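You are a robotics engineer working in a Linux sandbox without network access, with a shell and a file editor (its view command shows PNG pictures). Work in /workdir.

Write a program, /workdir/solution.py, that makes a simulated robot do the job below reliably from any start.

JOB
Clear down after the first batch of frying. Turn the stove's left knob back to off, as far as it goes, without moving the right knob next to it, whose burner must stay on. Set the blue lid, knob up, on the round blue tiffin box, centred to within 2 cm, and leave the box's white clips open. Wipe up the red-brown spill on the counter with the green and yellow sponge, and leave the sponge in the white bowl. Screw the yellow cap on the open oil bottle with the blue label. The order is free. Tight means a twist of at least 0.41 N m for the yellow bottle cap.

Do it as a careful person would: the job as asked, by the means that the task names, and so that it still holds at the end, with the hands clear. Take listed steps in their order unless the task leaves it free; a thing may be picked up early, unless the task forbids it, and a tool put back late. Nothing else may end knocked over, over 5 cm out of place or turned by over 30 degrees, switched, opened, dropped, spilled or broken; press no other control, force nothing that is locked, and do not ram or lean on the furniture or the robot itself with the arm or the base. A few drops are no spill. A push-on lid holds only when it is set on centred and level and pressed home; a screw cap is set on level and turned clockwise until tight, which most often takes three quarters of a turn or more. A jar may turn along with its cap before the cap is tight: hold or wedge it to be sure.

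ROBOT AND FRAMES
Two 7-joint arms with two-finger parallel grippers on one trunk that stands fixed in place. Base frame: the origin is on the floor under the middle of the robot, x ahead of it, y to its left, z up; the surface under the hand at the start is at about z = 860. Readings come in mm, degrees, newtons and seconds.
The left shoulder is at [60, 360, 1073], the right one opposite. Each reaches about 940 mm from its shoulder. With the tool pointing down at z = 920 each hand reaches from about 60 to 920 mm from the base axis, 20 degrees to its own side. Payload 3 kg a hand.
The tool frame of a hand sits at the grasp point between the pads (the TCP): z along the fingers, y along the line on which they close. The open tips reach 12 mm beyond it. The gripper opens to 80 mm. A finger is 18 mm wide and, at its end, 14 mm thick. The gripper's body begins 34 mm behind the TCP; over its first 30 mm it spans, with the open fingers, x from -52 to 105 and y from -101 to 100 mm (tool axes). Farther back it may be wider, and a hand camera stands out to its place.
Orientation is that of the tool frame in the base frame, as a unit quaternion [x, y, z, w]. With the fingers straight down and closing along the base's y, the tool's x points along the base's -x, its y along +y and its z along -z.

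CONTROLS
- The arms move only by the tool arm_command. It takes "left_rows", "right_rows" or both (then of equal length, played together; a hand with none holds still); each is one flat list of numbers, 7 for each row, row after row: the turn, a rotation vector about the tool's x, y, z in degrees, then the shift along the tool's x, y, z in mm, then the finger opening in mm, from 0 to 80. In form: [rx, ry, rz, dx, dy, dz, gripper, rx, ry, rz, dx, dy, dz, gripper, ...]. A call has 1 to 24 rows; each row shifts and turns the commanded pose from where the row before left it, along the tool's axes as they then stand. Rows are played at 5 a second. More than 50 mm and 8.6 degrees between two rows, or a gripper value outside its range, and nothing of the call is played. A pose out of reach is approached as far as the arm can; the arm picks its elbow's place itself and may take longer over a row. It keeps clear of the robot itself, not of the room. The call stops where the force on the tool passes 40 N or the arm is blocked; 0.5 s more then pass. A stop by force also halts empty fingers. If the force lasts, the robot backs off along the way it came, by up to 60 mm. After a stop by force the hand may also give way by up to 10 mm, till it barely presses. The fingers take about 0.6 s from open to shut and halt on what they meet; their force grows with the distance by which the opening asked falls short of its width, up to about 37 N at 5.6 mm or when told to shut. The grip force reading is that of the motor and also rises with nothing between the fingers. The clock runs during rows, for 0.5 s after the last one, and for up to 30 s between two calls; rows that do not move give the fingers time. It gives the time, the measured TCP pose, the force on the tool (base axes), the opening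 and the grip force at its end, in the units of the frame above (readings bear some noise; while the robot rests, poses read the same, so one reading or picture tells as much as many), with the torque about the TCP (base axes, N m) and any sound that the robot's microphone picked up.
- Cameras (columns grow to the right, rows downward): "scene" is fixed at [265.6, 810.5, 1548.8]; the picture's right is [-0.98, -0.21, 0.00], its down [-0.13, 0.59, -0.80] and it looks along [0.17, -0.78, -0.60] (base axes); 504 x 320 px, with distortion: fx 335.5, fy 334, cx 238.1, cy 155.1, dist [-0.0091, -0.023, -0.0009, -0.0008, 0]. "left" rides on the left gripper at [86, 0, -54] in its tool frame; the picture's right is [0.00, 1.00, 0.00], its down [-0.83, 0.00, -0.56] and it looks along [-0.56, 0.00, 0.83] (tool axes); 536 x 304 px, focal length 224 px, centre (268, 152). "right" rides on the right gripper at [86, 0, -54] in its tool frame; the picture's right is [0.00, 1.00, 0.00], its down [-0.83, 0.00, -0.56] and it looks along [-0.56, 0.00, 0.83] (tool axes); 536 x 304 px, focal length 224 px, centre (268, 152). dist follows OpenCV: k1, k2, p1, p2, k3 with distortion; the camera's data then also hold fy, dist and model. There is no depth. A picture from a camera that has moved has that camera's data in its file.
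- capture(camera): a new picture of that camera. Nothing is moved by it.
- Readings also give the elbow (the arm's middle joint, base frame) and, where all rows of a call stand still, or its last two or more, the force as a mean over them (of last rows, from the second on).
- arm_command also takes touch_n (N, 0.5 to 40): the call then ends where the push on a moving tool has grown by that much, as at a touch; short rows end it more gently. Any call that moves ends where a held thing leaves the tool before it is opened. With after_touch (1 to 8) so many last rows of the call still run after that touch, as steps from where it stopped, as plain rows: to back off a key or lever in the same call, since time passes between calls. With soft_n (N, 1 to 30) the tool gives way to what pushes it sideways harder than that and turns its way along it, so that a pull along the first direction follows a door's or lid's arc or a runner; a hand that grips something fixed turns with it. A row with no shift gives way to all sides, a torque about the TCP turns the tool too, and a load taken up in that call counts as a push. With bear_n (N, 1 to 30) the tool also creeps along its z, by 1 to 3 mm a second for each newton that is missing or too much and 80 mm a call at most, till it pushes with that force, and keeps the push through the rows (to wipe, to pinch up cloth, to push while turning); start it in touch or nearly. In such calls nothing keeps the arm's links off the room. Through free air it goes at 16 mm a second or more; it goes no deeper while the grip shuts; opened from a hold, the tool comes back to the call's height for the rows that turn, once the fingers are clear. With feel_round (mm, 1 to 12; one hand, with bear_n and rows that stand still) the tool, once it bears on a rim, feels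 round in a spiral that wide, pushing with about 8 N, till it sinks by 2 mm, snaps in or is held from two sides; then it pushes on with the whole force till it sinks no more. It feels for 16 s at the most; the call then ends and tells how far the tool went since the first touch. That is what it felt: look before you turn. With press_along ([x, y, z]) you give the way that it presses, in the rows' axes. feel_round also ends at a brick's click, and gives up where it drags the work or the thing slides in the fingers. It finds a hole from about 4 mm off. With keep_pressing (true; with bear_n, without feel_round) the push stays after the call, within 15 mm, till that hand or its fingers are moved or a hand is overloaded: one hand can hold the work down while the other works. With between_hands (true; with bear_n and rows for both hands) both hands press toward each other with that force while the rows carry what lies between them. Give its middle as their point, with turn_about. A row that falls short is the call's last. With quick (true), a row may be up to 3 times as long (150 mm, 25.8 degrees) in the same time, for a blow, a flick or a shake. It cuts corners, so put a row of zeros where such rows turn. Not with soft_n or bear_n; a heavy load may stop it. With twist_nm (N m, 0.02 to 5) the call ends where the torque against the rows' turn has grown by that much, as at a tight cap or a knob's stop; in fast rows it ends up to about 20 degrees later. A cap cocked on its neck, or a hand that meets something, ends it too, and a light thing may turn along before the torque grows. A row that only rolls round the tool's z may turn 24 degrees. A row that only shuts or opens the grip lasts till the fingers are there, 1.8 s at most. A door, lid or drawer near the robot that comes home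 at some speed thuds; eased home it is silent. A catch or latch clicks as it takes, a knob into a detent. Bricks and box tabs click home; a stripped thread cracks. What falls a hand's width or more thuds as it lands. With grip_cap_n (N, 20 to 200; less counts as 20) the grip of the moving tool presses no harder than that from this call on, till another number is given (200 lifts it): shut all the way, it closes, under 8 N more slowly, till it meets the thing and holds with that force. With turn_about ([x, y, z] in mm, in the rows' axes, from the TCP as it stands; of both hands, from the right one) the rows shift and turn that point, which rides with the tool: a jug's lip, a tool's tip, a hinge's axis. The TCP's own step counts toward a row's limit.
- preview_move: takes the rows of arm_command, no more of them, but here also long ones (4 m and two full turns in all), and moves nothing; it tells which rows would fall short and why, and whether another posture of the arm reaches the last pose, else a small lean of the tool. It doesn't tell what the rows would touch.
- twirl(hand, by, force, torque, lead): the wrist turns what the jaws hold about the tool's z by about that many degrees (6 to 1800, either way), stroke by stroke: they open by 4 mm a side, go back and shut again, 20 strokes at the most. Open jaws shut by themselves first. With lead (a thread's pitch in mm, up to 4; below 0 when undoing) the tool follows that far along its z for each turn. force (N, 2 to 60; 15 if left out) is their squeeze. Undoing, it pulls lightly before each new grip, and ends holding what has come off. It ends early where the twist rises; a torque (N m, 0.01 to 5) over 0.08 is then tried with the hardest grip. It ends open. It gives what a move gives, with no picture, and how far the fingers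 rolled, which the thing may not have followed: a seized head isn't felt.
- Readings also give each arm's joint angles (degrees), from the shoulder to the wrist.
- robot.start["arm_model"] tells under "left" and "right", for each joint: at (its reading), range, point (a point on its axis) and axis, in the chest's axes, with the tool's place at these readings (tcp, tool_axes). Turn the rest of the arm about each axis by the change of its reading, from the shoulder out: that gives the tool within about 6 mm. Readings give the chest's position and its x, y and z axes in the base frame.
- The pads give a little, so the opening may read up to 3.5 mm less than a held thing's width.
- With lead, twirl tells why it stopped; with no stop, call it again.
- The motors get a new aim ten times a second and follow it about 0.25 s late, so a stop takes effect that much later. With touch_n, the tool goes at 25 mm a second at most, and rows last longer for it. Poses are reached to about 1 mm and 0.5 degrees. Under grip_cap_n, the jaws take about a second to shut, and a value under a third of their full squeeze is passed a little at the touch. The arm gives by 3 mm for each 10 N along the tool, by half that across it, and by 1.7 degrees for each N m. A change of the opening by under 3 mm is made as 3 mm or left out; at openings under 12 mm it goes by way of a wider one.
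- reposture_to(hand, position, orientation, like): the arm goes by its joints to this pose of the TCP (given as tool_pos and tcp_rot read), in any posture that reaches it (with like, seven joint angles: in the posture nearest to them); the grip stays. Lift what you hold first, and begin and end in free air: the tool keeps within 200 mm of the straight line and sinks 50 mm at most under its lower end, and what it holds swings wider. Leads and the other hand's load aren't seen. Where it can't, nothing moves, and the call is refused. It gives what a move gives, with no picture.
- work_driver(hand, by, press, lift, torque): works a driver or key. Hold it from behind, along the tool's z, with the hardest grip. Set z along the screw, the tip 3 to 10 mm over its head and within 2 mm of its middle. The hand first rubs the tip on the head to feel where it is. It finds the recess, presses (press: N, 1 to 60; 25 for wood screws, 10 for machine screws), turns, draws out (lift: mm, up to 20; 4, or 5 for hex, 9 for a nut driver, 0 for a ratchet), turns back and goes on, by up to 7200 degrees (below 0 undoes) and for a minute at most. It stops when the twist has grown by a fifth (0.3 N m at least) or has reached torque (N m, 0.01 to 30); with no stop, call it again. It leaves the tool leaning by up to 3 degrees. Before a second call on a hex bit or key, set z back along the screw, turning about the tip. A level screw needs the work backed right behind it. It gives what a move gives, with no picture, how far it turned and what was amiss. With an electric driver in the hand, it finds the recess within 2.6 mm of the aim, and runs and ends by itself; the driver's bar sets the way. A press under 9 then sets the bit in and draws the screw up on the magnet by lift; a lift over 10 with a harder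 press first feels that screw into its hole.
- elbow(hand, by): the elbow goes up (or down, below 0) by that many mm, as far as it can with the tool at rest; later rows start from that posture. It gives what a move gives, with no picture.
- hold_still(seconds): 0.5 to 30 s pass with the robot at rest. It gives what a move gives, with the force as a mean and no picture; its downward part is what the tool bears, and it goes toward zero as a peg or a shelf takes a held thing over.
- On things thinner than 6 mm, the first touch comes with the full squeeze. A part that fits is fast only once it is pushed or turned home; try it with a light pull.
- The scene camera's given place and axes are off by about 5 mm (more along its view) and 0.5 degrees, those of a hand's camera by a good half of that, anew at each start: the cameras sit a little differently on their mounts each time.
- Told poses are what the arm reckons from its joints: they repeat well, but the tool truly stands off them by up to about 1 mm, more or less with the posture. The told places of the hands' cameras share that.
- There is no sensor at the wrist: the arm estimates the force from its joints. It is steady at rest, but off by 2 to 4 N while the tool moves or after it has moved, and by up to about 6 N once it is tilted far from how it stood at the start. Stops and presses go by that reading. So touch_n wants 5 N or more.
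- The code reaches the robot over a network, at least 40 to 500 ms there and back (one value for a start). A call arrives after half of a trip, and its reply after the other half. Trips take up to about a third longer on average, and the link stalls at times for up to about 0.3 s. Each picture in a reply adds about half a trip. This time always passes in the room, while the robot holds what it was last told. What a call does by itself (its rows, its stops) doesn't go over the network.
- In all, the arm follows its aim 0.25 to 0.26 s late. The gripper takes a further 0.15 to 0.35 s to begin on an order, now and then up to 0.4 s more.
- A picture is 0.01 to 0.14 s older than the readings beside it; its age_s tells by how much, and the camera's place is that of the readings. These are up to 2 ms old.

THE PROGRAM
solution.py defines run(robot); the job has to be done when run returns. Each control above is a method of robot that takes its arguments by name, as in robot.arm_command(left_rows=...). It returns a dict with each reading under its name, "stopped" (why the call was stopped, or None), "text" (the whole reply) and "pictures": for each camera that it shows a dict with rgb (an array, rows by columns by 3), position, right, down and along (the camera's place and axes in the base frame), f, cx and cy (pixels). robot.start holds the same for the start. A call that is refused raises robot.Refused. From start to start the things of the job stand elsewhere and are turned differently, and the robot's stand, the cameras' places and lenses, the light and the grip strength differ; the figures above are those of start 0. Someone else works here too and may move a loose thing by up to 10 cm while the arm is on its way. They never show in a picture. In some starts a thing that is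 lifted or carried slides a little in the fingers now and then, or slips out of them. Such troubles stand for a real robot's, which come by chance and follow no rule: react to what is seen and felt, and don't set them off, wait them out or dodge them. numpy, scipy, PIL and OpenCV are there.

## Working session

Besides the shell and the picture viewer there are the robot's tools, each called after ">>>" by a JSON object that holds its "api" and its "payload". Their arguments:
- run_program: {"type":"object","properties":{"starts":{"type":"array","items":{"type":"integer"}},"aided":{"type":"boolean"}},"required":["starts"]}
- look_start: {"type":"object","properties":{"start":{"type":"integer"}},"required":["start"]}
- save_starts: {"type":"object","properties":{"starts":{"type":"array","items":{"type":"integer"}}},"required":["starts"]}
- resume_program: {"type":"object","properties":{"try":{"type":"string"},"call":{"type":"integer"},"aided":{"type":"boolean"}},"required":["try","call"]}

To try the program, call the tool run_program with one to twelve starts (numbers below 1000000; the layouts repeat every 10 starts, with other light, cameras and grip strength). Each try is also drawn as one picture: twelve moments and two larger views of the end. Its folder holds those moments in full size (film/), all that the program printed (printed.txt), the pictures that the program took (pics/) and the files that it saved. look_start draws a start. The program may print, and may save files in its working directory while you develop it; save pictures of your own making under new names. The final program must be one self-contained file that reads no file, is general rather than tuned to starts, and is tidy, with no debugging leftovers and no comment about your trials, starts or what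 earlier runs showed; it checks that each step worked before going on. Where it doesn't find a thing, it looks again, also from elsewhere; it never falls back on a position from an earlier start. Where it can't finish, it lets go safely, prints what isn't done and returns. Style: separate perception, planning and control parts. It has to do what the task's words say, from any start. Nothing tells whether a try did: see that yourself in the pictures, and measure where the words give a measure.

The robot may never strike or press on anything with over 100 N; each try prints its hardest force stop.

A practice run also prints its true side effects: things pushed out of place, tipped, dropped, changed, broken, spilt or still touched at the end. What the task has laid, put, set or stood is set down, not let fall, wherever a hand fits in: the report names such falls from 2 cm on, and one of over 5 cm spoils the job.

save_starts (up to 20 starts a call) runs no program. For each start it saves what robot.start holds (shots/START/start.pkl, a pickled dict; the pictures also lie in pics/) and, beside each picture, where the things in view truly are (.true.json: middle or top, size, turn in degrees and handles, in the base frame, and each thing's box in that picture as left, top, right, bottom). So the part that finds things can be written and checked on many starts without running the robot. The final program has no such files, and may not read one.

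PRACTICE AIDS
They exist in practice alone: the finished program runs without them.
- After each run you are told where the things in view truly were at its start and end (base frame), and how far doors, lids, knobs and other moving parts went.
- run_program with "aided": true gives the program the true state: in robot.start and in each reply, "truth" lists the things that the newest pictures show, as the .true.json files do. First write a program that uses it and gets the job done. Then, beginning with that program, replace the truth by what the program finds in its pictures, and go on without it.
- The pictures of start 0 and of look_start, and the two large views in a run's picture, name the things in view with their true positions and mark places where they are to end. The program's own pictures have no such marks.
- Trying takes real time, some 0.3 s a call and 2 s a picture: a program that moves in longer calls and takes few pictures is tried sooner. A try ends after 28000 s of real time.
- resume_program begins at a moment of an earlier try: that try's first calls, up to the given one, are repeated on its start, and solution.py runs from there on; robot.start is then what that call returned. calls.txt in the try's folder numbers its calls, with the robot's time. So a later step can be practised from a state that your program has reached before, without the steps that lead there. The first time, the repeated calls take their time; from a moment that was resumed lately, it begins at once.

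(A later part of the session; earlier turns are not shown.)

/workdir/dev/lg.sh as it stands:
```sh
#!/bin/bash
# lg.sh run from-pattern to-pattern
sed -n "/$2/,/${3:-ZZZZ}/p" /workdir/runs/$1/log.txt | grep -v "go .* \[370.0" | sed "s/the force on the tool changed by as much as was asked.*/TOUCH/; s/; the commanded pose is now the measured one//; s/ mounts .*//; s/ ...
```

>>> {"api": "run_program", "payload": {"starts": [8,100,101,102,103,104,105,106,107,109], "aided": true}}

```text
start 8: the program ran to its end; ended at 475 s after 230 calls; force stops 0; side effects: none; picture: runs/024_start8/film.png
truly, at the start (base frame, mm): left stove knob middle [934.0, 105.0, 906.0], turned to 90.0 degrees (shut 0.0, open 170.0); tiffin lid middle [401.0, 318.0, 879.0], turned 81.0 degrees; blue tiffin box middle [658.0, 301.0, 903.0], turned -18.0 degrees; sponge middle [306.0, 165.0, 876.0]; mixing bowl top [416.0, -320.0, 868.0], turned 95.0 degrees; blue oil bottle middle [400.0, -71.0, 961.0], turned -170.0 degrees; right stove knob middle [934.0, 15.0, 906.0], turned to 90.0 degrees (shut 0.0, open 170.0); kadai pan middle [674.0, -140.0, 908.0], turned -90.0 degrees; salt jar lid middle [879.0, -156.0, 967.0], turned -90.0 degrees; spice spoon middle [687.0, -381.0, 907.0], turned -110.0 degrees; coriander cup middle [663.0, -311.0, 885.0], turned -90.0 degrees; back tiffin clip middle [624.0, 395.0, 906.0], turned to 100.0 degrees (shut 0.0, open 100.0); mustard cup middle [602.0, -301.0, 885.0], turned -90.0 degrees; chilli cup middle [624.0, -359.0, 885.0], turned -90.0 degrees; front tiffin clip middle [584.0, 234.0, 906.0], turned to 100.0 degrees (shut 0.0, open 100.0); turmeric cup middle [685.0, -369.0, 885.0], turned -90.0 degrees
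truly, at the end (base frame, mm): left stove knob middle [934.0, 105.0, 906.0], turned to 0.5 degrees (shut 0.0, open 170.0); tiffin lid middle [660.0, 299.0, 960.0], turned 81.0 degrees; blue tiffin box middle [658.0, 301.0, 903.0], turned -18.0 degrees; sponge middle [415.0, -320.0, 900.0]; mixing bowl top [416.0, -320.0, 868.0], turned 95.0 degrees; blue oil bottle middle [400.0, -71.0, 961.0], turned -166.0 degrees; right stove knob middle [934.0, 15.0, 906.0], turned to 90.0 degrees (shut 0.0, open 170.0); yellow bottle cap middle [400.0, -71.0, 1057.0], turned -102.0 degrees; cereal bowl middle [416.0, -320.0, 894.0], turned 95.0 degrees; front tiffin clip middle [584.0, 234.0, 906.0], turned to 100.0 degrees (shut 0.0, open 100.0)
truly, parts that move: left stove knob turns from 0 (shut) to 170 (open) degrees: 90 at the start, -0 to 90 on the way, 0.5 at the end; right stove knob turns from 0 (shut) to 170 (open) degrees: 90 at the start, 90 to 90 on the way, 90 at the end; back tiffin clip turns from 0 (shut) to 100 (open) degrees: 100 at the start, 100 to 100 on the way, 100 at the end; front tiffin clip turns from 0 (shut) to 100 (open) degrees: 100 at the start, 100 to 100 on the way, 100 at the end; side tiffin clip turns from 0 (shut) to 100 (open) degrees: 100 at the start, 100 to 100 on the way, 100 at the end; left counter cupboard door turns from 0 (shut) to 108 (open) degrees: 0 at the start, 0 to 0 on the way, 0 at the end
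Done: calibrate the hand cameras.
Done: turn the left knob off.
Done: wipe up the spill.
Trying to leave the sponge in the bowl: the right hand was stopped short: stopped in row 3 (right hand): the held thing left the tool; the commanded pose is now the measured one.
Done: leave the sponge in the bowl.
Done: screw the cap on the oil bottle.
Done: set the lid on the box.
calls 230 cpu 55

start 100: the program ran to its end; ended at 640 s after 350 calls; force stops 0; side effects: none; picture: runs/024_start100/film.png
truly, at the start (base frame, mm): left stove knob middle [934.0, 5.0, 906.0], turned to 90.0 degrees (shut 0.0, open 170.0); tiffin lid middle [325.0, 308.0, 879.0], turned 164.0 degrees; blue tiffin box middle [626.0, 216.0, 903.0], turned -175.0 degrees; sponge middle [319.0, 7.0, 876.0]; mixing bowl top [385.0, -388.0, 868.0], turned -125.0 degrees; blue oil bottle middle [406.0, -117.0, 961.0], turned -8.0 degrees; right stove knob middle [934.0, -85.0, 906.0], turned to 90.0 degrees (shut 0.0, open 170.0); kadai pan middle [674.0, -240.0, 908.0], turned -90.0 degrees; side tiffin clip middle [528.0, 200.0, 906.0], turned to 100.0 degrees (shut 0.0, open 100.0); front tiffin clip middle [667.0, 307.0, 906.0], turned to 100.0 degrees (shut 0.0, open 100.0); mustard cup middle [602.0, -401.0, 885.0], turned -90.0 degrees; back tiffin clip middle [694.0, 144.0, 906.0], turned to 100.0 degrees (shut 0.0, open 100.0); salt jar lid middle [879.0, -256.0, 967.0], turned -90.0 degrees; coriander cup middle [663.0, -411.0, 885.0], turned -90.0 degrees; blue work mat middle [734.0, -183.0, 861.0], turned -90.0 degrees; cumin cup middle [563.0, -449.0, 885.0], turned -90.0 degrees
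truly, at the end (base frame, mm): left stove knob middle [934.0, 5.0, 906.0], turned to 1.7 degrees (shut 0.0, open 170.0); tiffin lid middle [628.0, 216.0, 960.0], turned -177.0 degrees; blue tiffin box middle [626.0, 216.0, 903.0], turned -175.0 degrees; sponge middle [385.0, -388.0, 900.0]; mixing bowl top [385.0, -388.0, 868.0], turned -125.0 degrees; blue oil bottle middle [406.0, -117.0, 961.0], turned -7.0 degrees; right stove knob middle [934.0, -85.0, 906.0], turned to 90.0 degrees (shut 0.0, open 170.0); yellow bottle cap middle [406.0, -117.0, 1057.0], turned -83.0 degrees; cereal bowl middle [385.0, -388.0, 894.0], turned -125.0 degrees; side tiffin clip middle [528.0, 200.0, 906.0], turned to 100.0 degrees (shut 0.0, open 100.0)
truly, parts that move: left stove knob turns from 0 (shut) to 170 (open) degrees: 90 at the start, -0 to 90 on the way, 1.7 at the end; right stove knob turns from 0 (shut) to 170 (open) degrees: 90 at the start, 90 to 90 on the way, 90 at the end; side tiffin clip turns from 0 (shut) to 100 (open) degrees: 100 at the start, 100 to 100 on the way, 100 at the end; front tiffin clip turns from 0 (shut) to 100 (open) degrees: 100 at the start, 100 to 100 on the way, 100 at the end; back tiffin clip turns from 0 (shut) to 100 (open) degrees: 100 at the start, 100 to 100 on the way, 100 at the end; top counter unit drawer slides from 0 (shut) to 475 (open) mm: 0 at the start, 0 to 0 on the way, 0 at the end; left counter cupboard door turns from 0 (shut) to 108 (open) degrees: 0 at the start, 0 to 0 on the way, 0 at the end; second counter unit drawer slides from 0 (shut) to 475 (open) mm: 0 at the start, 0 to 0 on the way, 0 at the end
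Done: calibrate the hand cameras.
Done: turn the left knob off.
Trying to wipe up the spill: the left hand has no clear way there.
Trying to wipe up the spill: the left hand has no clear way there.
Trying to wipe up the spill: the left hand has no clear way there.
Trying to wipe up the spill: the left hand has no clear way there.
Trying to wipe up the spill: the left hand has no clear way there.
Trying to wipe up the spill: the left hand has no clear way there.
Trying to wipe up the spill: the left hand has no clear way there.
NOT DONE: wipe up the spill.
Done: leave the sponge in the bowl.
Done: screw the cap on the oil bottle.
Done: set the lid on the box.
calls 350 cpu 113

start 101: the program ran to its end; ended at 405 s after 192 calls; force stops 0; side effects: none; picture: runs/024_start101/film.png
truly, at the start (base frame, mm): left stove knob middle [934.0, 55.0, 906.0], turned to 90.0 degrees (shut 0.0, open 170.0); tiffin lid middle [320.0, 211.0, 879.0], turned 171.0 degrees; blue tiffin box middle [570.0, 243.0, 903.0], turned 57.0 degrees; sponge middle [318.0, 76.0, 876.0]; mixing bowl top [396.0, -414.0, 868.0], turned 163.0 degrees; blue oil bottle middle [314.0, -173.0, 961.0], turned 41.0 degrees; right stove knob middle [934.0, -35.0, 906.0], turned to 90.0 degrees (shut 0.0, open 170.0); kadai pan middle [674.0, -190.0, 908.0], turned -90.0 degrees; back tiffin clip middle [471.0, 235.0, 906.0], turned to 100.0 degrees (shut 0.0, open 100.0); mustard cup middle [602.0, -351.0, 885.0], turned -90.0 degrees; cumin cup middle [562.0, -400.0, 885.0], turned -90.0 degrees; front tiffin clip middle [615.0, 154.0, 906.0], turned to 100.0 degrees (shut 0.0, open 100.0); cereal bowl middle [396.0, -414.0, 894.0], turned 163.0 degrees; coriander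 cup middle [663.0, -361.0, 885.0], turned -90.0 degrees; chilli cup middle [624.0, -409.0, 885.0], turned -90.0 degrees; round spice box middle [624.0, -409.0, 890.0], turned -90.0 degrees
truly, at the end (base frame, mm): left stove knob middle [934.0, 55.0, 906.0], turned to 0.4 degrees (shut 0.0, open 170.0); tiffin lid middle [571.0, 242.0, 960.0], turned 171.0 degrees; blue tiffin box middle [570.0, 243.0, 903.0], turned 57.0 degrees; sponge middle [396.0, -415.0, 900.0]; mixing bowl top [396.0, -414.0, 868.0], turned 163.0 degrees; blue oil bottle middle [313.0, -171.0, 961.0], turned 45.0 degrees; right stove knob middle [934.0, -35.0, 906.0], turned to 90.0 degrees (shut 0.0, open 170.0); yellow bottle cap middle [313.0, -171.0, 1057.0], turned -96.0 degrees; back tiffin clip middle [471.0, 235.0, 906.0], turned to 100.0 degrees (shut 0.0, open 100.0); cereal bowl middle [396.0, -414.0, 894.0], turned 163.0 degrees
truly, parts that move: left stove knob turns from 0 (shut) to 170 (open) degrees: 90 at the start, -0 to 90 on the way, 0.4 at the end; right stove knob turns from 0 (shut) to 170 (open) degrees: 90 at the start, 90 to 90 on the way, 90 at the end; back tiffin clip turns from 0 (shut) to 100 (open) degrees: 100 at the start, 100 to 100 on the way, 100 at the end; front tiffin clip turns from 0 (shut) to 100 (open) degrees: 100 at the start, 100 to 100 on the way, 100 at the end; side tiffin clip turns from 0 (shut) to 100 (open) degrees: 100 at the start, 100 to 100 on the way, 100 at the end; left counter cupboard door turns from 0 (shut) to 108 (open) degrees: 0 at the start, 0 to 0 on the way, 0 at the end; top counter unit drawer slides from 0 (shut) to 475 (open) mm: 0 at the start, 0 to 0 on the way, 0 at the end
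Done: calibrate the hand cameras.
Done: turn the left knob off.
Done: wipe up the spill.
Done: leave the sponge in the bowl.
Done: screw the cap on the oil bottle.
Done: set the lid on the box.
calls 192 cpu 82

start 102: the program ran to its end; ended at 452 s after 209 calls; force stops 0; side effects: none; picture: runs/024_start102/film.png
truly, at the start (base frame, mm): left stove knob middle [934.0, 105.0, 906.0], turned to 90.0 degrees (shut 0.0, open 170.0); tiffin lid middle [455.0, 273.0, 879.0], turned -45.0 degrees; blue tiffin box middle [762.0, 283.0, 903.0], turned 23.0 degrees; sponge middle [387.0, 59.0, 876.0]; mixing bowl top [345.0, -338.0, 868.0], turned 9.0 degrees; blue oil bottle middle [436.0, -71.0, 961.0], turned 99.0 degrees; right stove knob middle [934.0, 15.0, 906.0], turned to 90.0 degrees (shut 0.0, open 170.0); kadai pan middle [674.0, -140.0, 908.0], turned -90.0 degrees; salt jar lid middle [879.0, -156.0, 967.0], turned -90.0 degrees; mustard cup middle [602.0, -301.0, 885.0], turned -90.0 degrees; coriander cup middle [663.0, -311.0, 885.0], turned -90.0 degrees; blue work mat middle [734.0, -83.0, 861.0], turned -90.0 degrees; spice spoon middle [687.0, -381.0, 907.0], turned -110.0 degrees; white salt jar middle [879.0, -156.0, 917.0], turned -90.0 degrees; chilli cup middle [624.0, -359.0, 885.0], turned -90.0 degrees; cumin cup middle [562.0, -350.0, 885.0], turned -90.0 degrees
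truly, at the end (base frame, mm): left stove knob middle [934.0, 105.0, 906.0], turned to -0.0 degrees (shut 0.0, open 170.0); tiffin lid middle [764.0, 283.0, 960.0], turned -45.0 degrees; blue tiffin box middle [762.0, 283.0, 903.0], turned 23.0 degrees; sponge middle [344.0, -337.0, 900.0]; mixing bowl top [345.0, -338.0, 868.0], turned 9.0 degrees; blue oil bottle middle [435.0, -71.0, 961.0], turned 103.0 degrees; right stove knob middle [934.0, 15.0, 906.0], turned to 90.0 degrees (shut 0.0, open 170.0); yellow bottle cap middle [435.0, -71.0, 1057.0], turned -84.0 degrees; cereal bowl middle [345.0, -338.0, 894.0], turned 9.0 degrees
truly, parts that move: left stove knob turns from 0 (shut) to 170 (open) degrees: 90 at the start, -0 to 90 on the way, -0 at the end; right stove knob turns from 0 (shut) to 170 (open) degrees: 90 at the start, 90 to 90 on the way, 90 at the end; back tiffin clip turns from 0 (shut) to 100 (open) degrees: 100 at the start, 100 to 100 on the way, 100 at the end; front tiffin clip turns from 0 (shut) to 100 (open) degrees: 100 at the start, 100 to 100 on the way, 100 at the end; side tiffin clip turns from 0 (shut) to 100 (open) degrees: 100 at the start, 100 to 100 on the way, 100 at the end; left counter cupboard door turns from 0 (shut) to 108 (open) degrees: 0 at the start, 0 to 0 on the way, 0 at the end
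Done: calibrate the hand cameras.
Done: turn the left knob off.
Done: wipe up the spill.
Done: leave the sponge in the bowl.
Done: screw the cap on the oil bottle.
Done: set the lid on the box.
calls 209 cpu 52

start 103: the program ran to its end; ended at 377 s after 169 calls; force stops 0; side effects: none; picture: runs/024_start103/film.png
truly, at the start (base frame, mm): left stove knob middle [934.0, 105.0, 906.0], turned to 90.0 degrees (shut 0.0, open 170.0); tiffin lid middle [386.0, 390.0, 879.0], turned 142.0 degrees; blue tiffin box middle [730.0, 315.0, 903.0], turned 83.0 degrees; sponge middle [362.0, 72.0, 876.0]; mixing bowl top [410.0, -331.0, 868.0], turned 5.0 degrees; blue oil bottle middle [412.0, -147.0, 961.0], turned -31.0 degrees; right stove knob middle [934.0, 15.0, 906.0], turned to 90.0 degrees (shut 0.0, open 170.0); spice spoon middle [687.0, -381.0, 907.0], turned -110.0 degrees; mustard cup middle [602.0, -301.0, 885.0], turned -90.0 degrees; coriander cup middle [663.0, -311.0, 885.0], turned -90.0 degrees; kadai pan middle [674.0, -140.0, 908.0], turned -90.0 degrees; chilli cup middle [624.0, -359.0, 885.0], turned -90.0 degrees; round spice box middle [624.0, -359.0, 890.0], turned -90.0 degrees; cumin cup middle [563.0, -349.0, 885.0], turned -90.0 degrees; turmeric cup middle [685.0, -369.0, 885.0], turned -90.0 degrees; red bottle cap middle [754.0, -534.0, 1017.0], turned -90.0 degrees
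truly, at the end (base frame, mm): left stove knob middle [934.0, 105.0, 906.0], turned to 0.0 degrees (shut 0.0, open 170.0); tiffin lid middle [732.0, 314.0, 960.0], turned 142.0 degrees; blue tiffin box middle [730.0, 315.0, 903.0], turned 83.0 degrees; sponge middle [411.0, -331.0, 900.0]; mixing bowl top [410.0, -331.0, 868.0], turned 5.0 degrees; blue oil bottle middle [412.0, -147.0, 961.0], turned -31.0 degrees; right stove knob middle [934.0, 15.0, 906.0], turned to 90.0 degrees (shut 0.0, open 170.0); yellow bottle cap middle [412.0, -147.0, 1057.0], turned -90.0 degrees; cereal bowl middle [410.0, -331.0, 894.0], turned 5.0 degrees
truly, parts that move: left stove knob turns from 0 (shut) to 170 (open) degrees: 90 at the start, -0 to 90 on the way, 0 at the end; right stove knob turns from 0 (shut) to 170 (open) degrees: 90 at the start, 90 to 90 on the way, 90 at the end; back tiffin clip turns from 0 (shut) to 100 (open) degrees: 100 at the start, 100 to 100 on the way, 100 at the end; side tiffin clip turns from 0 (shut) to 100 (open) degrees: 100 at the start, 100 to 100 on the way, 100 at the end; front tiffin clip turns from 0 (shut) to 100 (open) degrees: 100 at the start, 100 to 100 on the way, 100 at the end; left counter cupboard door turns from 0 (shut) to 108 (open) degrees: 0 at the start, 0 to 0 on the way, 0 at the end
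Done: calibrate the hand cameras.
Done: turn the left knob off.
Done: wipe up the spill.
Done: leave the sponge in the bowl.
Done: screw the cap on the oil bottle.
Done: set the lid on the box.
calls 169 cpu 41

start 104: the program ran to its end; ended at 439 s after 187 calls; force stops 0; side effects: none; picture: runs/024_start104/film.png
truly, at the start (base frame, mm): left stove knob middle [934.0, 5.0, 906.0], turned to 90.0 degrees (shut 0.0, open 170.0); tiffin lid middle [349.0, 285.0, 879.0], turned -93.0 degrees; blue tiffin box middle [568.0, 132.0, 903.0], turned -4.0 degrees; sponge middle [275.0, 72.0, 876.0]; mixing bowl top [397.0, -372.0, 868.0], turned 93.0 degrees; blue oil bottle middle [454.0, -218.0, 961.0], turned -115.0 degrees; right stove knob middle [934.0, -85.0, 906.0], turned to 90.0 degrees (shut 0.0, open 170.0); back tiffin clip middle [512.0, 214.0, 906.0], turned to 100.0 degrees (shut 0.0, open 100.0); kadai pan middle [674.0, -240.0, 908.0], turned -90.0 degrees; front tiffin clip middle [513.0, 49.0, 906.0], turned to 100.0 degrees (shut 0.0, open 100.0); side tiffin clip middle [668.0, 133.0, 906.0], turned to 100.0 degrees (shut 0.0, open 100.0); mustard cup middle [602.0, -401.0, 885.0], turned -90.0 degrees; coriander cup middle [663.0, -411.0, 885.0], turned -90.0 degrees; spice spoon middle [687.0, -481.0, 907.0], turned -110.0 degrees; cumin cup middle [562.0, -450.0, 885.0], turned -90.0 degrees; chilli cup middle [624.0, -459.0, 885.0], turned -90.0 degrees
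truly, at the end (base frame, mm): left stove knob middle [934.0, 5.0, 906.0], turned to 0.0 degrees (shut 0.0, open 170.0); tiffin lid middle [569.0, 131.0, 960.0], turned -93.0 degrees; blue tiffin box middle [568.0, 132.0, 903.0], turned -4.0 degrees; sponge middle [397.0, -372.0, 900.0]; mixing bowl top [397.0, -372.0, 868.0], turned 93.0 degrees; blue oil bottle middle [454.0, -219.0, 961.0], turned -119.0 degrees; right stove knob middle [934.0, -85.0, 906.0], turned to 90.0 degrees (shut 0.0, open 170.0); yellow bottle cap middle [454.0, -219.0, 1057.0], turned -88.0 degrees; cereal bowl middle [397.0, -372.0, 894.0], turned 93.0 degrees; back tiffin clip middle [512.0, 214.0, 906.0], turned to 100.0 degrees (shut 0.0, open 100.0)
truly, parts that move: left stove knob turns from 0 (shut) to 170 (open) degrees: 90 at the start, -0 to 90 on the way, 0 at the end; right stove knob turns from 0 (shut) to 170 (open) degrees: 90 at the start, 90 to 90 on the way, 90 at the end; back tiffin clip turns from 0 (shut) to 100 (open) degrees: 100 at the start, 100 to 100 on the way, 100 at the end; front tiffin clip turns from 0 (shut) to 100 (open) degrees: 100 at the start, 100 to 100 on the way, 100 at the end; side tiffin clip turns from 0 (shut) to 100 (open) degrees: 100 at the start, 100 to 100 on the way, 100 at the end; top counter unit drawer slides from 0 (shut) to 475 (open) mm: 0 at the start, 0 to 0 on the way, 0 at the end
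Done: calibrate the hand cameras.
Done: turn the left knob off.
Done: wipe up the spill.
Done: leave the sponge in the bowl.
Done: screw the cap on the oil bottle.
Done: set the lid on the box.
calls 187 cpu 46

start 105: the program ran to its end; ended at 399 s after 190 calls; force stops 0; side effects: none; picture: runs/024_start105/film.png
truly, at the start (base frame, mm): left stove knob middle [934.0, 55.0, 906.0], turned to 90.0 degrees (shut 0.0, open 170.0); tiffin lid middle [309.0, 357.0, 879.0], turned 19.0 degrees; blue tiffin box middle [668.0, 266.0, 903.0], turned -76.0 degrees; sponge middle [365.0, 98.0, 876.0]; blue oil bottle middle [314.0, -169.0, 961.0], turned -83.0 degrees; right stove knob middle [934.0, -35.0, 906.0], turned to 90.0 degrees (shut 0.0, open 170.0); kadai pan middle [674.0, -190.0, 908.0], turned -90.0 degrees; salt jar lid middle [879.0, -206.0, 967.0], turned -90.0 degrees; front tiffin clip middle [572.0, 294.0, 906.0], turned to 100.0 degrees (shut 0.0, open 100.0); mustard cup middle [602.0, -351.0, 885.0], turned -90.0 degrees; coriander cup middle [663.0, -361.0, 885.0], turned -90.0 degrees; spice spoon middle [687.0, -431.0, 907.0], turned -110.0 degrees; blue work mat middle [734.0, -133.0, 861.0], turned -90.0 degrees; white salt jar middle [879.0, -206.0, 917.0], turned -90.0 degrees; chilli cup middle [624.0, -409.0, 885.0], turned -90.0 degrees; cumin cup middle [562.0, -400.0, 885.0], turned -90.0 degrees
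truly, at the end (base frame, mm): left stove knob middle [934.0, 55.0, 906.0], turned to 0.0 degrees (shut 0.0, open 170.0); tiffin lid middle [669.0, 266.0, 960.0], turned 19.0 degrees; blue tiffin box middle [668.0, 266.0, 903.0], turned -76.0 degrees; sponge middle [316.0, -396.0, 900.0]; mixing bowl top [317.0, -397.0, 868.0], turned -38.0 degrees; blue oil bottle middle [314.0, -167.0, 961.0], turned -79.0 degrees; right stove knob middle [934.0, -35.0, 906.0], turned to 90.0 degrees (shut 0.0, open 170.0); yellow bottle cap middle [314.0, -167.0, 1057.0], turned -81.0 degrees; cereal bowl middle [317.0, -397.0, 894.0], turned -38.0 degrees; front tiffin clip middle [572.0, 294.0, 906.0], turned to 100.0 degrees (shut 0.0, open 100.0)
truly, parts that move: left stove knob turns from 0 (shut) to 170 (open) degrees: 90 at the start, -0 to 90 on the way, 0 at the end; right stove knob turns from 0 (shut) to 170 (open) degrees: 90 at the start, 90 to 90 on the way, 90 at the end; front tiffin clip turns from 0 (shut) to 100 (open) degrees: 100 at the start, 100 to 100 on the way, 100 at the end; back tiffin clip turns from 0 (shut) to 100 (open) degrees: 100 at the start, 100 to 100 on the way, 100 at the end; side tiffin clip turns from 0 (shut) to 100 (open) degrees: 100 at the start, 100 to 100 on the way, 100 at the end; left counter cupboard door turns from 0 (shut) to 108 (open) degrees: 0 at the start, 0 to 0 on the way, 0 at the end; top counter unit drawer slides from 0 (shut) to 475 (open) mm: 0 at the start, 0 to 0 on the way, 0 at the end
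Done: calibrate the hand cameras.
Done: turn the left knob off.
Done: wipe up the spill.
Done: leave the sponge in the bowl.
Done: screw the cap on the oil bottle.
Done: set the lid on the box.
calls 190 cpu 92

start 106: the program ran to its end; ended at 374 s after 195 calls; force stops 0; side effects: none; picture: runs/024_start106/film.png
truly, at the start (base frame, mm): left stove knob middle [934.0, 105.0, 906.0], turned to 90.0 degrees (shut 0.0, open 170.0); tiffin lid middle [314.0, 291.0, 879.0], turned -148.0 degrees; blue tiffin box middle [515.0, 253.0, 903.0], turned 20.0 degrees; sponge middle [320.0, 96.0, 876.0]; blue oil bottle middle [475.0, -112.0, 961.0], turned -87.0 degrees; right stove knob middle [934.0, 15.0, 906.0], turned to 90.0 degrees (shut 0.0, open 170.0); front tiffin clip middle [498.0, 155.0, 906.0], turned to 100.0 degrees (shut 0.0, open 100.0); back tiffin clip middle [430.0, 305.0, 906.0], turned to 100.0 degrees (shut 0.0, open 100.0); side tiffin clip middle [606.0, 294.0, 906.0], turned to 100.0 degrees (shut 0.0, open 100.0); mustard cup middle [602.0, -301.0, 885.0], turned -90.0 degrees; kadai pan middle [674.0, -140.0, 908.0], turned -90.0 degrees; cumin cup middle [563.0, -349.0, 885.0], turned -90.0 degrees; spice spoon middle [687.0, -381.0, 907.0], turned -110.0 degrees; coriander cup middle [663.0, -311.0, 885.0], turned -90.0 degrees; chilli cup middle [624.0, -359.0, 885.0], turned -90.0 degrees; round spice box middle [624.0, -359.0, 890.0], turned -90.0 degrees
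truly, at the end (base frame, mm): left stove knob middle [934.0, 105.0, 906.0], turned to 0.0 degrees (shut 0.0, open 170.0); tiffin lid middle [516.0, 253.0, 960.0], turned -148.0 degrees; blue tiffin box middle [515.0, 253.0, 903.0], turned 20.0 degrees; sponge middle [353.0, -353.0, 900.0]; mixing bowl top [353.0, -352.0, 868.0], turned -15.0 degrees; blue oil bottle middle [476.0, -111.0, 961.0], turned -84.0 degrees; right stove knob middle [934.0, 15.0, 906.0], turned to 90.0 degrees (shut 0.0, open 170.0); yellow bottle cap middle [476.0, -111.0, 1057.0], turned -84.0 degrees; back tiffin clip middle [430.0, 305.0, 906.0], turned to 100.0 degrees (shut 0.0, open 100.0); cereal bowl middle [353.0, -352.0, 894.0], turned -15.0 degrees; front tiffin clip middle [498.0, 155.0, 906.0], turned to 100.0 degrees (shut 0.0, open 100.0)
truly, parts that move: left stove knob turns from 0 (shut) to 170 (open) degrees: 90 at the start, -0 to 90 on the way, 0 at the end; right stove knob turns from 0 (shut) to 170 (open) degrees: 90 at the start, 90 to 90 on the way, 90 at the end; front tiffin clip turns from 0 (shut) to 100 (open) degrees: 100 at the start, 100 to 100 on the way, 100 at the end; back tiffin clip turns from 0 (shut) to 100 (open) degrees: 100 at the start, 100 to 100 on the way, 100 at the end; side tiffin clip turns from 0 (shut) to 100 (open) degrees: 100 at the start, 100 to 100 on the way, 100 at the end; left counter cupboard door turns from 0 (shut) to 108 (open) degrees: 0 at the start, 0 to 0 on the way, 0 at the end; top counter unit drawer slides from 0 (shut) to 475 (open) mm: 0 at the start, 0 to 0 on the way, 0 at the end
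Done: calibrate the hand cameras.
Done: turn the left knob off.
Trying to wipe up the spill: the left hand has no clear way there.
Done: wipe up the spill.
Done: leave the sponge in the bowl.
Done: screw the cap on the oil bottle.
Done: set the lid on the box.
calls 195 cpu 55

start 107: the program ran to its end; ended at 421 s after 188 calls; force stops 0; side effects: none; picture: runs/024_start107/film.png
truly, at the start (base frame, mm): left stove knob middle [934.0, 105.0, 906.0], turned to 90.0 degrees (shut 0.0, open 170.0); tiffin lid middle [385.0, 274.0, 879.0], turned 87.0 degrees; blue tiffin box middle [599.0, 272.0, 903.0], turned 19.0 degrees; sponge middle [311.0, 110.0, 876.0]; blue oil bottle middle [358.0, -104.0, 961.0], turned -94.0 degrees; right stove knob middle [934.0, 15.0, 906.0], turned to 90.0 degrees (shut 0.0, open 170.0); back tiffin clip middle [515.0, 326.0, 906.0], turned to 100.0 degrees (shut 0.0, open 100.0); front tiffin clip middle [580.0, 174.0, 906.0], turned to 100.0 degrees (shut 0.0, open 100.0); kadai pan middle [674.0, -140.0, 908.0], turned -90.0 degrees; mustard cup middle [602.0, -301.0, 885.0], turned -90.0 degrees; side tiffin clip middle [691.0, 311.0, 906.0], turned to 100.0 degrees (shut 0.0, open 100.0); cumin cup middle [562.0, -350.0, 885.0], turned -90.0 degrees; coriander cup middle [663.0, -311.0, 885.0], turned -90.0 degrees; chilli cup middle [624.0, -359.0, 885.0], turned -90.0 degrees; spice spoon middle [687.0, -381.0, 907.0], turned -110.0 degrees; round spice box middle [624.0, -359.0, 890.0], turned -90.0 degrees
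truly, at the end (base frame, mm): left stove knob middle [934.0, 105.0, 906.0], turned to 0.8 degrees (shut 0.0, open 170.0); tiffin lid middle [600.0, 271.0, 960.0], turned 87.0 degrees; blue tiffin box middle [599.0, 272.0, 903.0], turned 19.0 degrees; sponge middle [317.0, -316.0, 900.0]; mixing bowl top [318.0, -315.0, 868.0], turned -141.0 degrees; blue oil bottle middle [357.0, -102.0, 961.0], turned -99.0 degrees; right stove knob middle [934.0, 15.0, 906.0], turned to 90.0 degrees (shut 0.0, open 170.0); yellow bottle cap middle [357.0, -102.0, 1057.0], turned -96.0 degrees; cereal bowl middle [318.0, -315.0, 894.0], turned -141.0 degrees; back tiffin clip middle [515.0, 326.0, 906.0], turned to 100.0 degrees (shut 0.0, open 100.0)
truly, parts that move: left stove knob turns from 0 (shut) to 170 (open) degrees: 90 at the start, -0 to 90 on the way, 0.8 at the end; right stove knob turns from 0 (shut) to 170 (open) degrees: 90 at the start, 90 to 90 on the way, 90 at the end; back tiffin clip turns from 0 (shut) to 100 (open) degrees: 100 at the start, 100 to 100 on the way, 100 at the end; front tiffin clip turns from 0 (shut) to 100 (open) degrees: 100 at the start, 100 to 100 on the way, 100 at the end; side tiffin clip turns from 0 (shut) to 100 (open) degrees: 100 at the start, 100 to 100 on the way, 100 at the end; left counter cupboard door turns from 0 (shut) to 108 (open) degrees: 0 at the start, 0 to 0 on the way, 0 at the end
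Done: calibrate the hand cameras.
Done: turn the left knob off.
Done: wipe up the spill.
Done: leave the sponge in the bowl.
Done: screw the cap on the oil bottle.
Done: set the lid on the box.
calls 188 cpu 86

start 109: the program ran to its end; ended at 390 s after 190 calls; force stops 0; side effects: none; picture: runs/024_start109/film.png
truly, at the start (base frame, mm): left stove knob middle [934.0, 105.0, 906.0], turned to 90.0 degrees (shut 0.0, open 170.0); tiffin lid middle [441.0, 279.0, 879.0], turned -94.0 degrees; blue tiffin box middle [428.0, 489.0, 903.0], turned 39.0 degrees; sponge middle [364.0, 93.0, 876.0]; mixing bowl top [330.0, -183.0, 868.0], turned -83.0 degrees; blue oil bottle middle [451.0, -49.0, 961.0], turned 92.0 degrees; right stove knob middle [934.0, 15.0, 906.0], turned to 90.0 degrees (shut 0.0, open 170.0); front tiffin clip middle [444.0, 391.0, 906.0], turned to 100.0 degrees (shut 0.0, open 100.0); side tiffin clip middle [501.0, 557.0, 906.0], turned to 100.0 degrees (shut 0.0, open 100.0); back tiffin clip middle [331.0, 511.0, 906.0], turned to 100.0 degrees (shut 0.0, open 100.0); cereal bowl middle [330.0, -183.0, 894.0], turned -83.0 degrees; kadai pan middle [674.0, -140.0, 908.0], turned -90.0 degrees; yellow bottle cap middle [320.0, -30.0, 868.0], turned -90.0 degrees; semolina plate middle [665.0, 530.0, 873.0], turned -90.0 degrees
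truly, at the end (base frame, mm): left stove knob middle [934.0, 105.0, 906.0], turned to 0.0 degrees (shut 0.0, open 170.0); tiffin lid middle [429.0, 488.0, 960.0], turned -84.0 degrees; blue tiffin box middle [428.0, 489.0, 903.0], turned 39.0 degrees; sponge middle [330.0, -182.0, 900.0]; mixing bowl top [330.0, -183.0, 868.0], turned -83.0 degrees; blue oil bottle middle [450.0, -49.0, 961.0], turned 92.0 degrees; right stove knob middle [934.0, 15.0, 906.0], turned to 90.0 degrees (shut 0.0, open 170.0); yellow bottle cap middle [450.0, -49.0, 1057.0], turned -59.0 degrees; front tiffin clip middle [444.0, 391.0, 906.0], turned to 100.0 degrees (shut 0.0, open 100.0); cereal bowl middle [330.0, -183.0, 894.0], turned -83.0 degrees; back tiffin clip middle [331.0, 511.0, 906.0], turned to 100.0 degrees (shut 0.0, open 100.0)
truly, parts that move: left stove knob turns from 0 (shut) to 170 (open) degrees: 90 at the start, -0 to 90 on the way, 0 at the end; right stove knob turns from 0 (shut) to 170 (open) degrees: 90 at the start, 90 to 90 on the way, 90 at the end; front tiffin clip turns from 0 (shut) to 100 (open) degrees: 100 at the start, 100 to 100 on the way, 100 at the end; side tiffin clip turns from 0 (shut) to 100 (open) degrees: 100 at the start, 100 to 100 on the way, 100 at the end; back tiffin clip turns from 0 (shut) to 100 (open) degrees: 100 at the start, 100 to 100 on the way, 100 at the end; left counter cupboard door turns from 0 (shut) to 108 (open) degrees: 0 at the start, 0 to 0 on the way, 0 at the end; top counter unit drawer slides from 0 (shut) to 475 (open) mm: 0 at the start, 0 to 0 on the way, 0 at the end
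Done: calibrate the hand cameras.
Done: turn the left knob off.
Done: wipe up the spill.
Done: leave the sponge in the bowl.
Done: screw the cap on the oil bottle.
Done: set the lid on the box.
calls 190 cpu 47
```

```bash
cd /workdir; W=170 dev/lg.sh 024_start100 "= wipe" "= leave" | head -75; echo; W=170 dev/lg.sh 024_start106 "= wipe" "= leave" | grep -vE "note (box|lid|bottle|cap|bowl)"| head -80
```

```text
===== wipe up the spill after call 56
57 t99 l n1  [811.2,42.8,967.7] gap 80.1 0.0 F [0,1,2] q [38,42,-19,87,-22,15,48] 
58 t100 l n4  [811.3,42.2,1124.9] gap 80.1 0.0 F [-1,-0,0] q [36,31,-15,80,-18,31,38] 
59 t103 repos l n0  [369.7,310.2,1290.3] gap 80.1 0.0 F [1,-1,1] q [7,-33,0,116,1,108,8] 
60 shot 22 left
61 shot 23 right
   note box [623.5,215.7,860.6] 69 err [-2.5,-0.3,0.6]
   note lid [325.3,307.6,860.6] 0 err [0.3,-0.4,0.6]
   note bottle [404.7,-116,860.6] 0 err [-1.3,1,0.6]
   note cap [320.9,-128.3,860.6] 0 err [0.9,1.7,0.6]
   note sponge [319.7,8.3,860.6] 14 err [0.7,1.3,0.6]
   note bowl [385,-387.4,860.6] 0 err [-0,0.6,0.6]
   find_spill [499.14759036 -17.57831325]
62 shot 24 left
63 shot 25 right
   note box [623.4,215.5,860.6] 69 err [-2.6,-0.5,0.6]
   note lid [325.6,307.6,860.6] 0 err [0.6,-0.4,0.6]
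   note bottle [404.8,-116.1,860.6] 0 err [-1.2,0.9,0.6]
   note cap [320.9,-128,860.6] 0 err [0.9,2,0.6]
   note sponge [319.7,8.1,860.6] 14 err [0.7,1.1,0.6]
   note bowl [385,-387.4,860.6] 0 err [0,0.6,0.6]
   find_stains (1877,[500,-17.5],1.0)
   find_stains (482,[517.5,-29.7],0.38)
   go left merit 13 [319.7,8.1,884.6] yaw -166 tilt 0 [53,-21,0,132,0,68,-112]
64 t119 repos l n0  [320,8,1125.2] gap 80.1 0.0 F [1,1,2] q [52,-21,1,133,0,68,-112] 
65 shot 26 left
   note sponge [319.2,6.6,860.6] 14 err [0.2,-0.4,0.6]
66 t122 l n7  [319.6,7,965] gap 80.1 0.0 F [2,-0,-0] q [51,-9,1,146,0,42,-112] 
67 shot 27 left
   note sponge [318.6,7.7,860.6] 14 err [-0.4,0.7,0.6]
68 t123 l n2  [319.2,7.9,917] gap 80.1 0.1 F [1,-2,1] q [51,-3,2,148,0,34,-112] 
69 shot 28 left
   note sponge [318.2,8.2,860.6] 13 err [-0.8,1.2,0.6]
70 t125 l n1  [319.2,7.9,917] gap 80.1 0.1 F [1,-2,1] q [51,-3,2,149,0,34,-112] 
71 t126 l n1  [317.5,8.5,915.9] gap 80.1 0.0 F [1,-3,1] q [51,-3,2,149,0,34,-111] 
72 t128 l n8 {'touch_n': 10} [318,8.6,884.3] gap 80.1 0.1 F [-1,-1,2] q [51,1,2,149,0,29,-111] 
73 t131 l n1 {'grip_cap_n': 25} [317.6,8.4,884.7] gap 33.7 10.1 F [-1,-1,3] q [51,1,2,149,0,29,-111] 
74 t132 l n4  [317.2,8.9,928.7] gap 33.7 9.1 F [0,0,0] q [50,-5,2,148,0,36,-111] 
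75 shot 29 right
   go left merit 14 [479.3,13.3,884.7] yaw -90 tilt 0 [36,14,2,122,-1,43,-49]
76 t142 l n24  [497.8,-3.9,1068.1] gap 33.7 8.9 F [2,-1,1] q [41,4,-1,114,0,62,-50] 
77 t144 l n6  [497.7,-3.2,928.9] gap 33.7 9.2 F [1,-1,3] q [40,14,0,122,0,43,-50] 
78 t146 l n6  [512.8,-2.3,892.6] gap 33.7 8.9 F [0,1,0] q [38,19,0,120,0,39,-51] 
79 t147 l n5 {'touch_n': 10} [512.7,-3.3,884.8] gap 33.9 9.3 F [1,1,5] q [41,20,-2,120,1,38,-52] 
80 t149 l n8 {'bear_n': 6.0} [514,-3.4,883] gap 33.9 10.4 F [0,-0,5] q [41,20,-2,120,1,38,-52] 
81 t151 l n4  [483.7,-3,890.3] gap 33.7 9.0 F [1,0,1] q [42,16,-1,125,0,37,-49] 
82 t152 l n4 {'touch_n': 10} [483.4,-3,884] gap 33.9 9.2 F [1,2,6] q [42,17,-1,125,0,37,-50] 
83 t154 l n8 {'bear_n': 6.0} [483.4,-3.1,884] gap 33.9 9.6 F [1,2,6] q [42,17,-1,125,0,37,-50] 
84 t156 l n3  [498.4,-3.4,890.8] gap 33.7 9.1 F [0,-1,2] q [41,18,-1,123,0,38,-50] 
85 t157 l n4 {'touch_n': 10} [499.2,-4.2,883.8] gap 33.9 9.7 F [2,2,5] q [41,19,-1,123,0,37,-50] 
86 t159 l n8 {'bear_n': 6.0} [499.4,-4.2,882.8] gap 33.9 9.7 F [0,0,6] q [41,19,-1,123,0,37,-50] 
87 t162 l n9 {'bear_n': 6.0} [497.3,8.7,882.2] gap 33.7 9.9 F [0,-3,7] q [40,18,-1,124,0,37,-51] 
88 t164 l n12 {'bear_n': 6.0} [498.3,15.1,881.8] gap 33.7 9.7 F [-3,-0,6] q [38,17,0,125,1,36,-52] 
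89 t168 l n16 {'bear_n': 6.0} [497.5,14.8,881.2] gap 33.9 9.9 F [-2,1,5] q [38,17,0,125,0,36,-51] 
90 t172 l n17 {'bear_n': 6.0} [499.3,-1.9,880.9] gap 33.9 9.9 F [-2,0,7] q [38,19,1,123,0,37,-49] 
91 t174 l n5  [498.8,-3.8,927.8] gap 33.7 8.8 F [0,0,2] q [38,14,1,122,0,43,-49] 
92 t177 l n11  [499.6,-43.4,1138.6] gap 33.7 9.1 F [-1,1,1] q [38,6,4,100,0,73,-47] 
93 shot 30 left
   find_stains (165,[482.9,-75.5],0.99)
94 shot 31 right
TROUBLE the left hand has no clear way there
95 t180 r n1 {'grip_cap_n': 200.0} [370,-310.5,1291.2] gap 80.1 0.1 F [-0,0,1] q [7,-32,0,115,2,108,7] 
   go left merit 26 [581.6,42.8,883.9] yaw -150 tilt 0 [26,20,4,113,-2,45,-117]
96 t184 l n21  [581.4,41.9,924.1] gap 33.7 9.3 F [1,0,2] q [26,20,5,113,-2,45,-116] 
97 t186 l n2  [581.7,41.7,897] gap 33.7 8.5 F [-0,0,2] q [26,23,5,113,-2,42,-116] 
98 t186 l n1  [581.9,43.3,898.6] gap 33.7 8.6 F [-0,-1,2] q [26,23,4,113,-3,43,-116] 
99 t189 l n16 {'touch_n': 6.0} [582,42.7,885.5] gap 33.7 9.2 F [2,1,5] q [26,24,4,113,-3,41,-116] stopped in row 12 (left hand): TOUCH
100 t191 l n1 {'grip_cap_n': 200.0} [582,42.6,884.5] gap 71.7 0.1 F [2,1,2] q [26,24,4,113,-3,41,-116] 
101 t192 l n5  [581.1,42.7,944.9] gap 71.7 0.0 F [0,-1,2] q [25,19,5,112,-2,48,-116] 
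102 t194 l n5  [580.9,43.6,1125.1] gap 71.7 0.1 F [0,-1,3] q [24,9,7,99,-1,72,-117] 
103 t198 repos l n0  [369.6,310,1291.1] gap 71.7 0.1 F [2,-2,1] q [7,-32,0,115,2,108,8] 
===== wipe up the spill after call 103
104 shot 32 left
105 shot 33 right
   note box [623.5,215.9,860.6] 69 err [-2.5,-0.1,0.6]

===== wipe up the spill after call 55
56 t96 l n1  [810.9,142.2,969.4] gap 80.0 0.1 F [2,0,-1] q [32,37,-19,98,-18,6,37] 
57 t98 l n4  [811.9,142,1125] gap 80.0 0.0 F [0,2,0] q [29,24,-14,92,-15,23,29] 
58 t101 repos l n0  [369.5,310.1,1289.5] gap 80.0 0.0 F [1,-1,-0] q [7,-33,0,116,1,108,8] 
59 shot 22 left
60 shot 23 right
   note sponge [320.8,94.8,859.3] 86 err [0.8,-1.2,-0.7]
   find_spill [500.95268139  78.13880126]
61 shot 24 left
62 shot 25 right
   note sponge [321.2,95.2,859.3] 86 err [1.2,-0.8,-0.7]
   find_stains (1785,[499,77.7],0.88)
   find_stains (1790,[499.7,78.1],0.96)
   go left merit 16 [321.2,95.2,883.3] yaw -94 tilt 0 [45,-33,0,143,0,70,-48]
63 t113 repos l n0  [320.9,95.5,1123.9] gap 80.0 0.1 F [2,1,-1] q [44,-33,0,143,0,70,-49] 
64 shot 26 left
   note sponge [320.9,95.3,859.3] 86 err [0.9,-0.7,-0.7]
65 t115 l n7  [321.3,95.6,962.9] gap 80.0 0.1 F [0,1,-0] q [44,-21,1,158,0,42,-49] 
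66 shot 27 left
   note sponge [320.7,96.5,859.3] 85 err [0.7,0.5,-0.7]
67 t117 l n2  [321,97.4,914.9] gap 80.0 0.1 F [-0,-1,-0] q [44,-13,1,160,0,32,-49] 
68 t118 l n1  [320.9,95.4,916.1] gap 80.0 0.1 F [0,-1,1] q [44,-13,1,160,0,33,-49] 
69 shot 28 left
   note sponge [320,96.5,859.3] 85 err [0,0.5,-0.7]
70 t119 l n1  [320.6,95.5,915.6] gap 80.0 0.1 F [-0,-1,1] q [44,-13,1,160,0,33,-49] 
71 t120 l n1  [319.3,96.6,915.6] gap 80.0 0.1 F [-0,-1,-1] q [43,-14,1,161,0,32,-48] 
72 t122 l n8 {'touch_n': 10} [319.8,96.7,883.5] gap 80.0 0.1 F [0,-0,-1] q [43,-8,2,161,0,26,-48] 
73 t126 l n1 {'grip_cap_n': 25} [319.9,96.5,883.7] gap 33.5 10.2 F [0,1,1] q [43,-8,2,161,0,26,-48] 
74 t127 l n4  [319.3,96.8,928.7] gap 33.2 9.5 F [-0,0,-1] q [43,-16,2,160,0,35,-48] 
75 shot 29 right
   go left merit -33 [515,40.5,883.7] yaw 75 tilt 0 [32,8,2,130,0,40,109]
76 t135 l n24  [483.4,66.3,989] gap 33.2 9.7 F [-1,-0,-0] q [21,0,13,131,0,48,95] 
77 t137 l n5  [499.2,62.7,929.4] gap 33.2 9.4 F [1,-0,0] q [21,8,12,130,-3,40,111] 
78 t139 l n6  [484.8,66.6,892.4] gap 33.2 9.0 F [2,-0,-1] q [21,11,12,134,-4,34,112] 
79 t140 l n4 {'touch_n': 10} [485.2,66.2,883.6] gap 33.5 10.0 F [-0,-2,4] q [22,12,12,134,-4,33,113] 
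80 t142 l n8 {'bear_n': 6.0} [485.9,65.8,881.4] gap 33.5 10.5 F [-1,0,6] q [22,12,12,133,-4,33,113] 
81 t144 l n4  [514.3,58.7,890] gap 33.2 8.8 F [-2,-1,-1] q [22,15,11,128,-5,36,112] 
82 t145 l n4 {'touch_n': 10} [514.8,58.1,882.5] gap 33.5 9.8 F [-1,-1,5] q [22,16,11,128,-5,35,113] 
83 t147 l n8 {'bear_n': 6.0} [514.7,58,882.1] gap 33.5 9.7 F [0,0,5] q [22,16,11,128,-5,35,113] 
84 t149 l n3  [499.8,61.7,889.1] gap 33.2 9.3 F [2,-0,-2] q [22,13,11,131,-4,35,112] 
85 t150 l n3 {'touch_n': 10} [500,61.6,883.4] gap 33.5 9.8 F [0,-0,3] q [22,14,11,131,-5,34,113] 
86 t152 l n8 {'bear_n': 6.0} [500.6,61.3,881.2] gap 33.5 10.1 F [0,-0,6] q [22,14,11,131,-5,34,113] 
87 t154 l n9 {'bear_n': 6.0} [498.3,50.7,880.5] gap 33.5 10.3 F [2,1,5] q [23,15,11,130,-5,34,114] 
88 t157 l n12 {'bear_n': 6.0} [495.7,43.7,879.2] gap 33.5 10.3 F [4,0,4] q [24,15,11,130,-5,34,114] 
89 t161 l n16 {'bear_n': 6.0} [494.7,43.5,878.6] gap 33.5 9.8 F [4,-0,4] q [24,15,11,129,-5,34,114] 
90 t165 l n17 {'bear_n': 6.0} [499.5,60.6,877.7] gap 33.5 9.9 F [3,-4,4] q [24,15,9,131,-4,34,112] 
91 t167 l n5  [499.2,63.7,925.9] gap 33.5 9.4 F [0,1,-1] q [23,9,10,130,-2,40,110] 
92 t170 l n11  [506.6,101.4,1139.8] gap 33.2 9.4 F [-0,-2,-1] q [21,-8,8,117,1,70,104] 
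93 shot 30 left
   find_stains (16,[517.7,124.1],0.98)
94 shot 31 right
TROUBLE the left hand has no clear way there
95 t172 r n1 {'grip_cap_n': 200.0} [370.1,-310.1,1290.1] gap 80.0 0.0 F [1,-0,-1] q [7,-32,0,115,2,108,8] 
   go left merit 20 [372,64,880.7] yaw -5 tilt 0 [35,-5,8,150,1,34,37]
96 t179 l n22  [371.5,63.9,920.5] gap 33.2 9.6 F [0,-0,1] q [31,-5,12,150,1,34,37] 
97 t180 l n2  [371.8,63.6,894.5] gap 33.2 9.4 F [-1,-1,0] q [30,-1,13,150,0,30,38] 
98 t183 l n16 {'touch_n': 6.0} [372.2,63.7,879.8] gap 33.5 10.2 F [0,0,4] q [30,1,12,150,-1,27,39] stopped in row 14 (left hand): TOUCH
99 t184 l n1 {'grip_cap_n': 200.0} [372.3,63.4,878.5] gap 71.6 0.0 F [0,-0,-0] q [30,1,12,150,-1,27,39] 
100 t186 l n5  [371.2,63.1,938.9] gap 71.6 0.1 F [1,0,-1] q [30,-7,13,149,2,37,36] 
101 t187 l n5  [371.5,64.9,1123.4] gap 71.6 0.0 F [-1,-1,-2] q [30,-23,11,134,4,68,34] 
102 t189 repos l n0  [370.4,310.3,1289.1] gap 71.6 0.0 F [1,-1,-0] q [7,-32,0,116,2,108,8] 
===== wipe up the spill after call 102
103 shot 32 left
104 shot 33 right
   note sponge [373.2,59.2,859.3] -4 err [0.2,-3.8,-0.7]
   find_stains (0,'',0.88)
   find_stains (0,'',0.97)
===== leave the sponge in the bowl after call 104
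```

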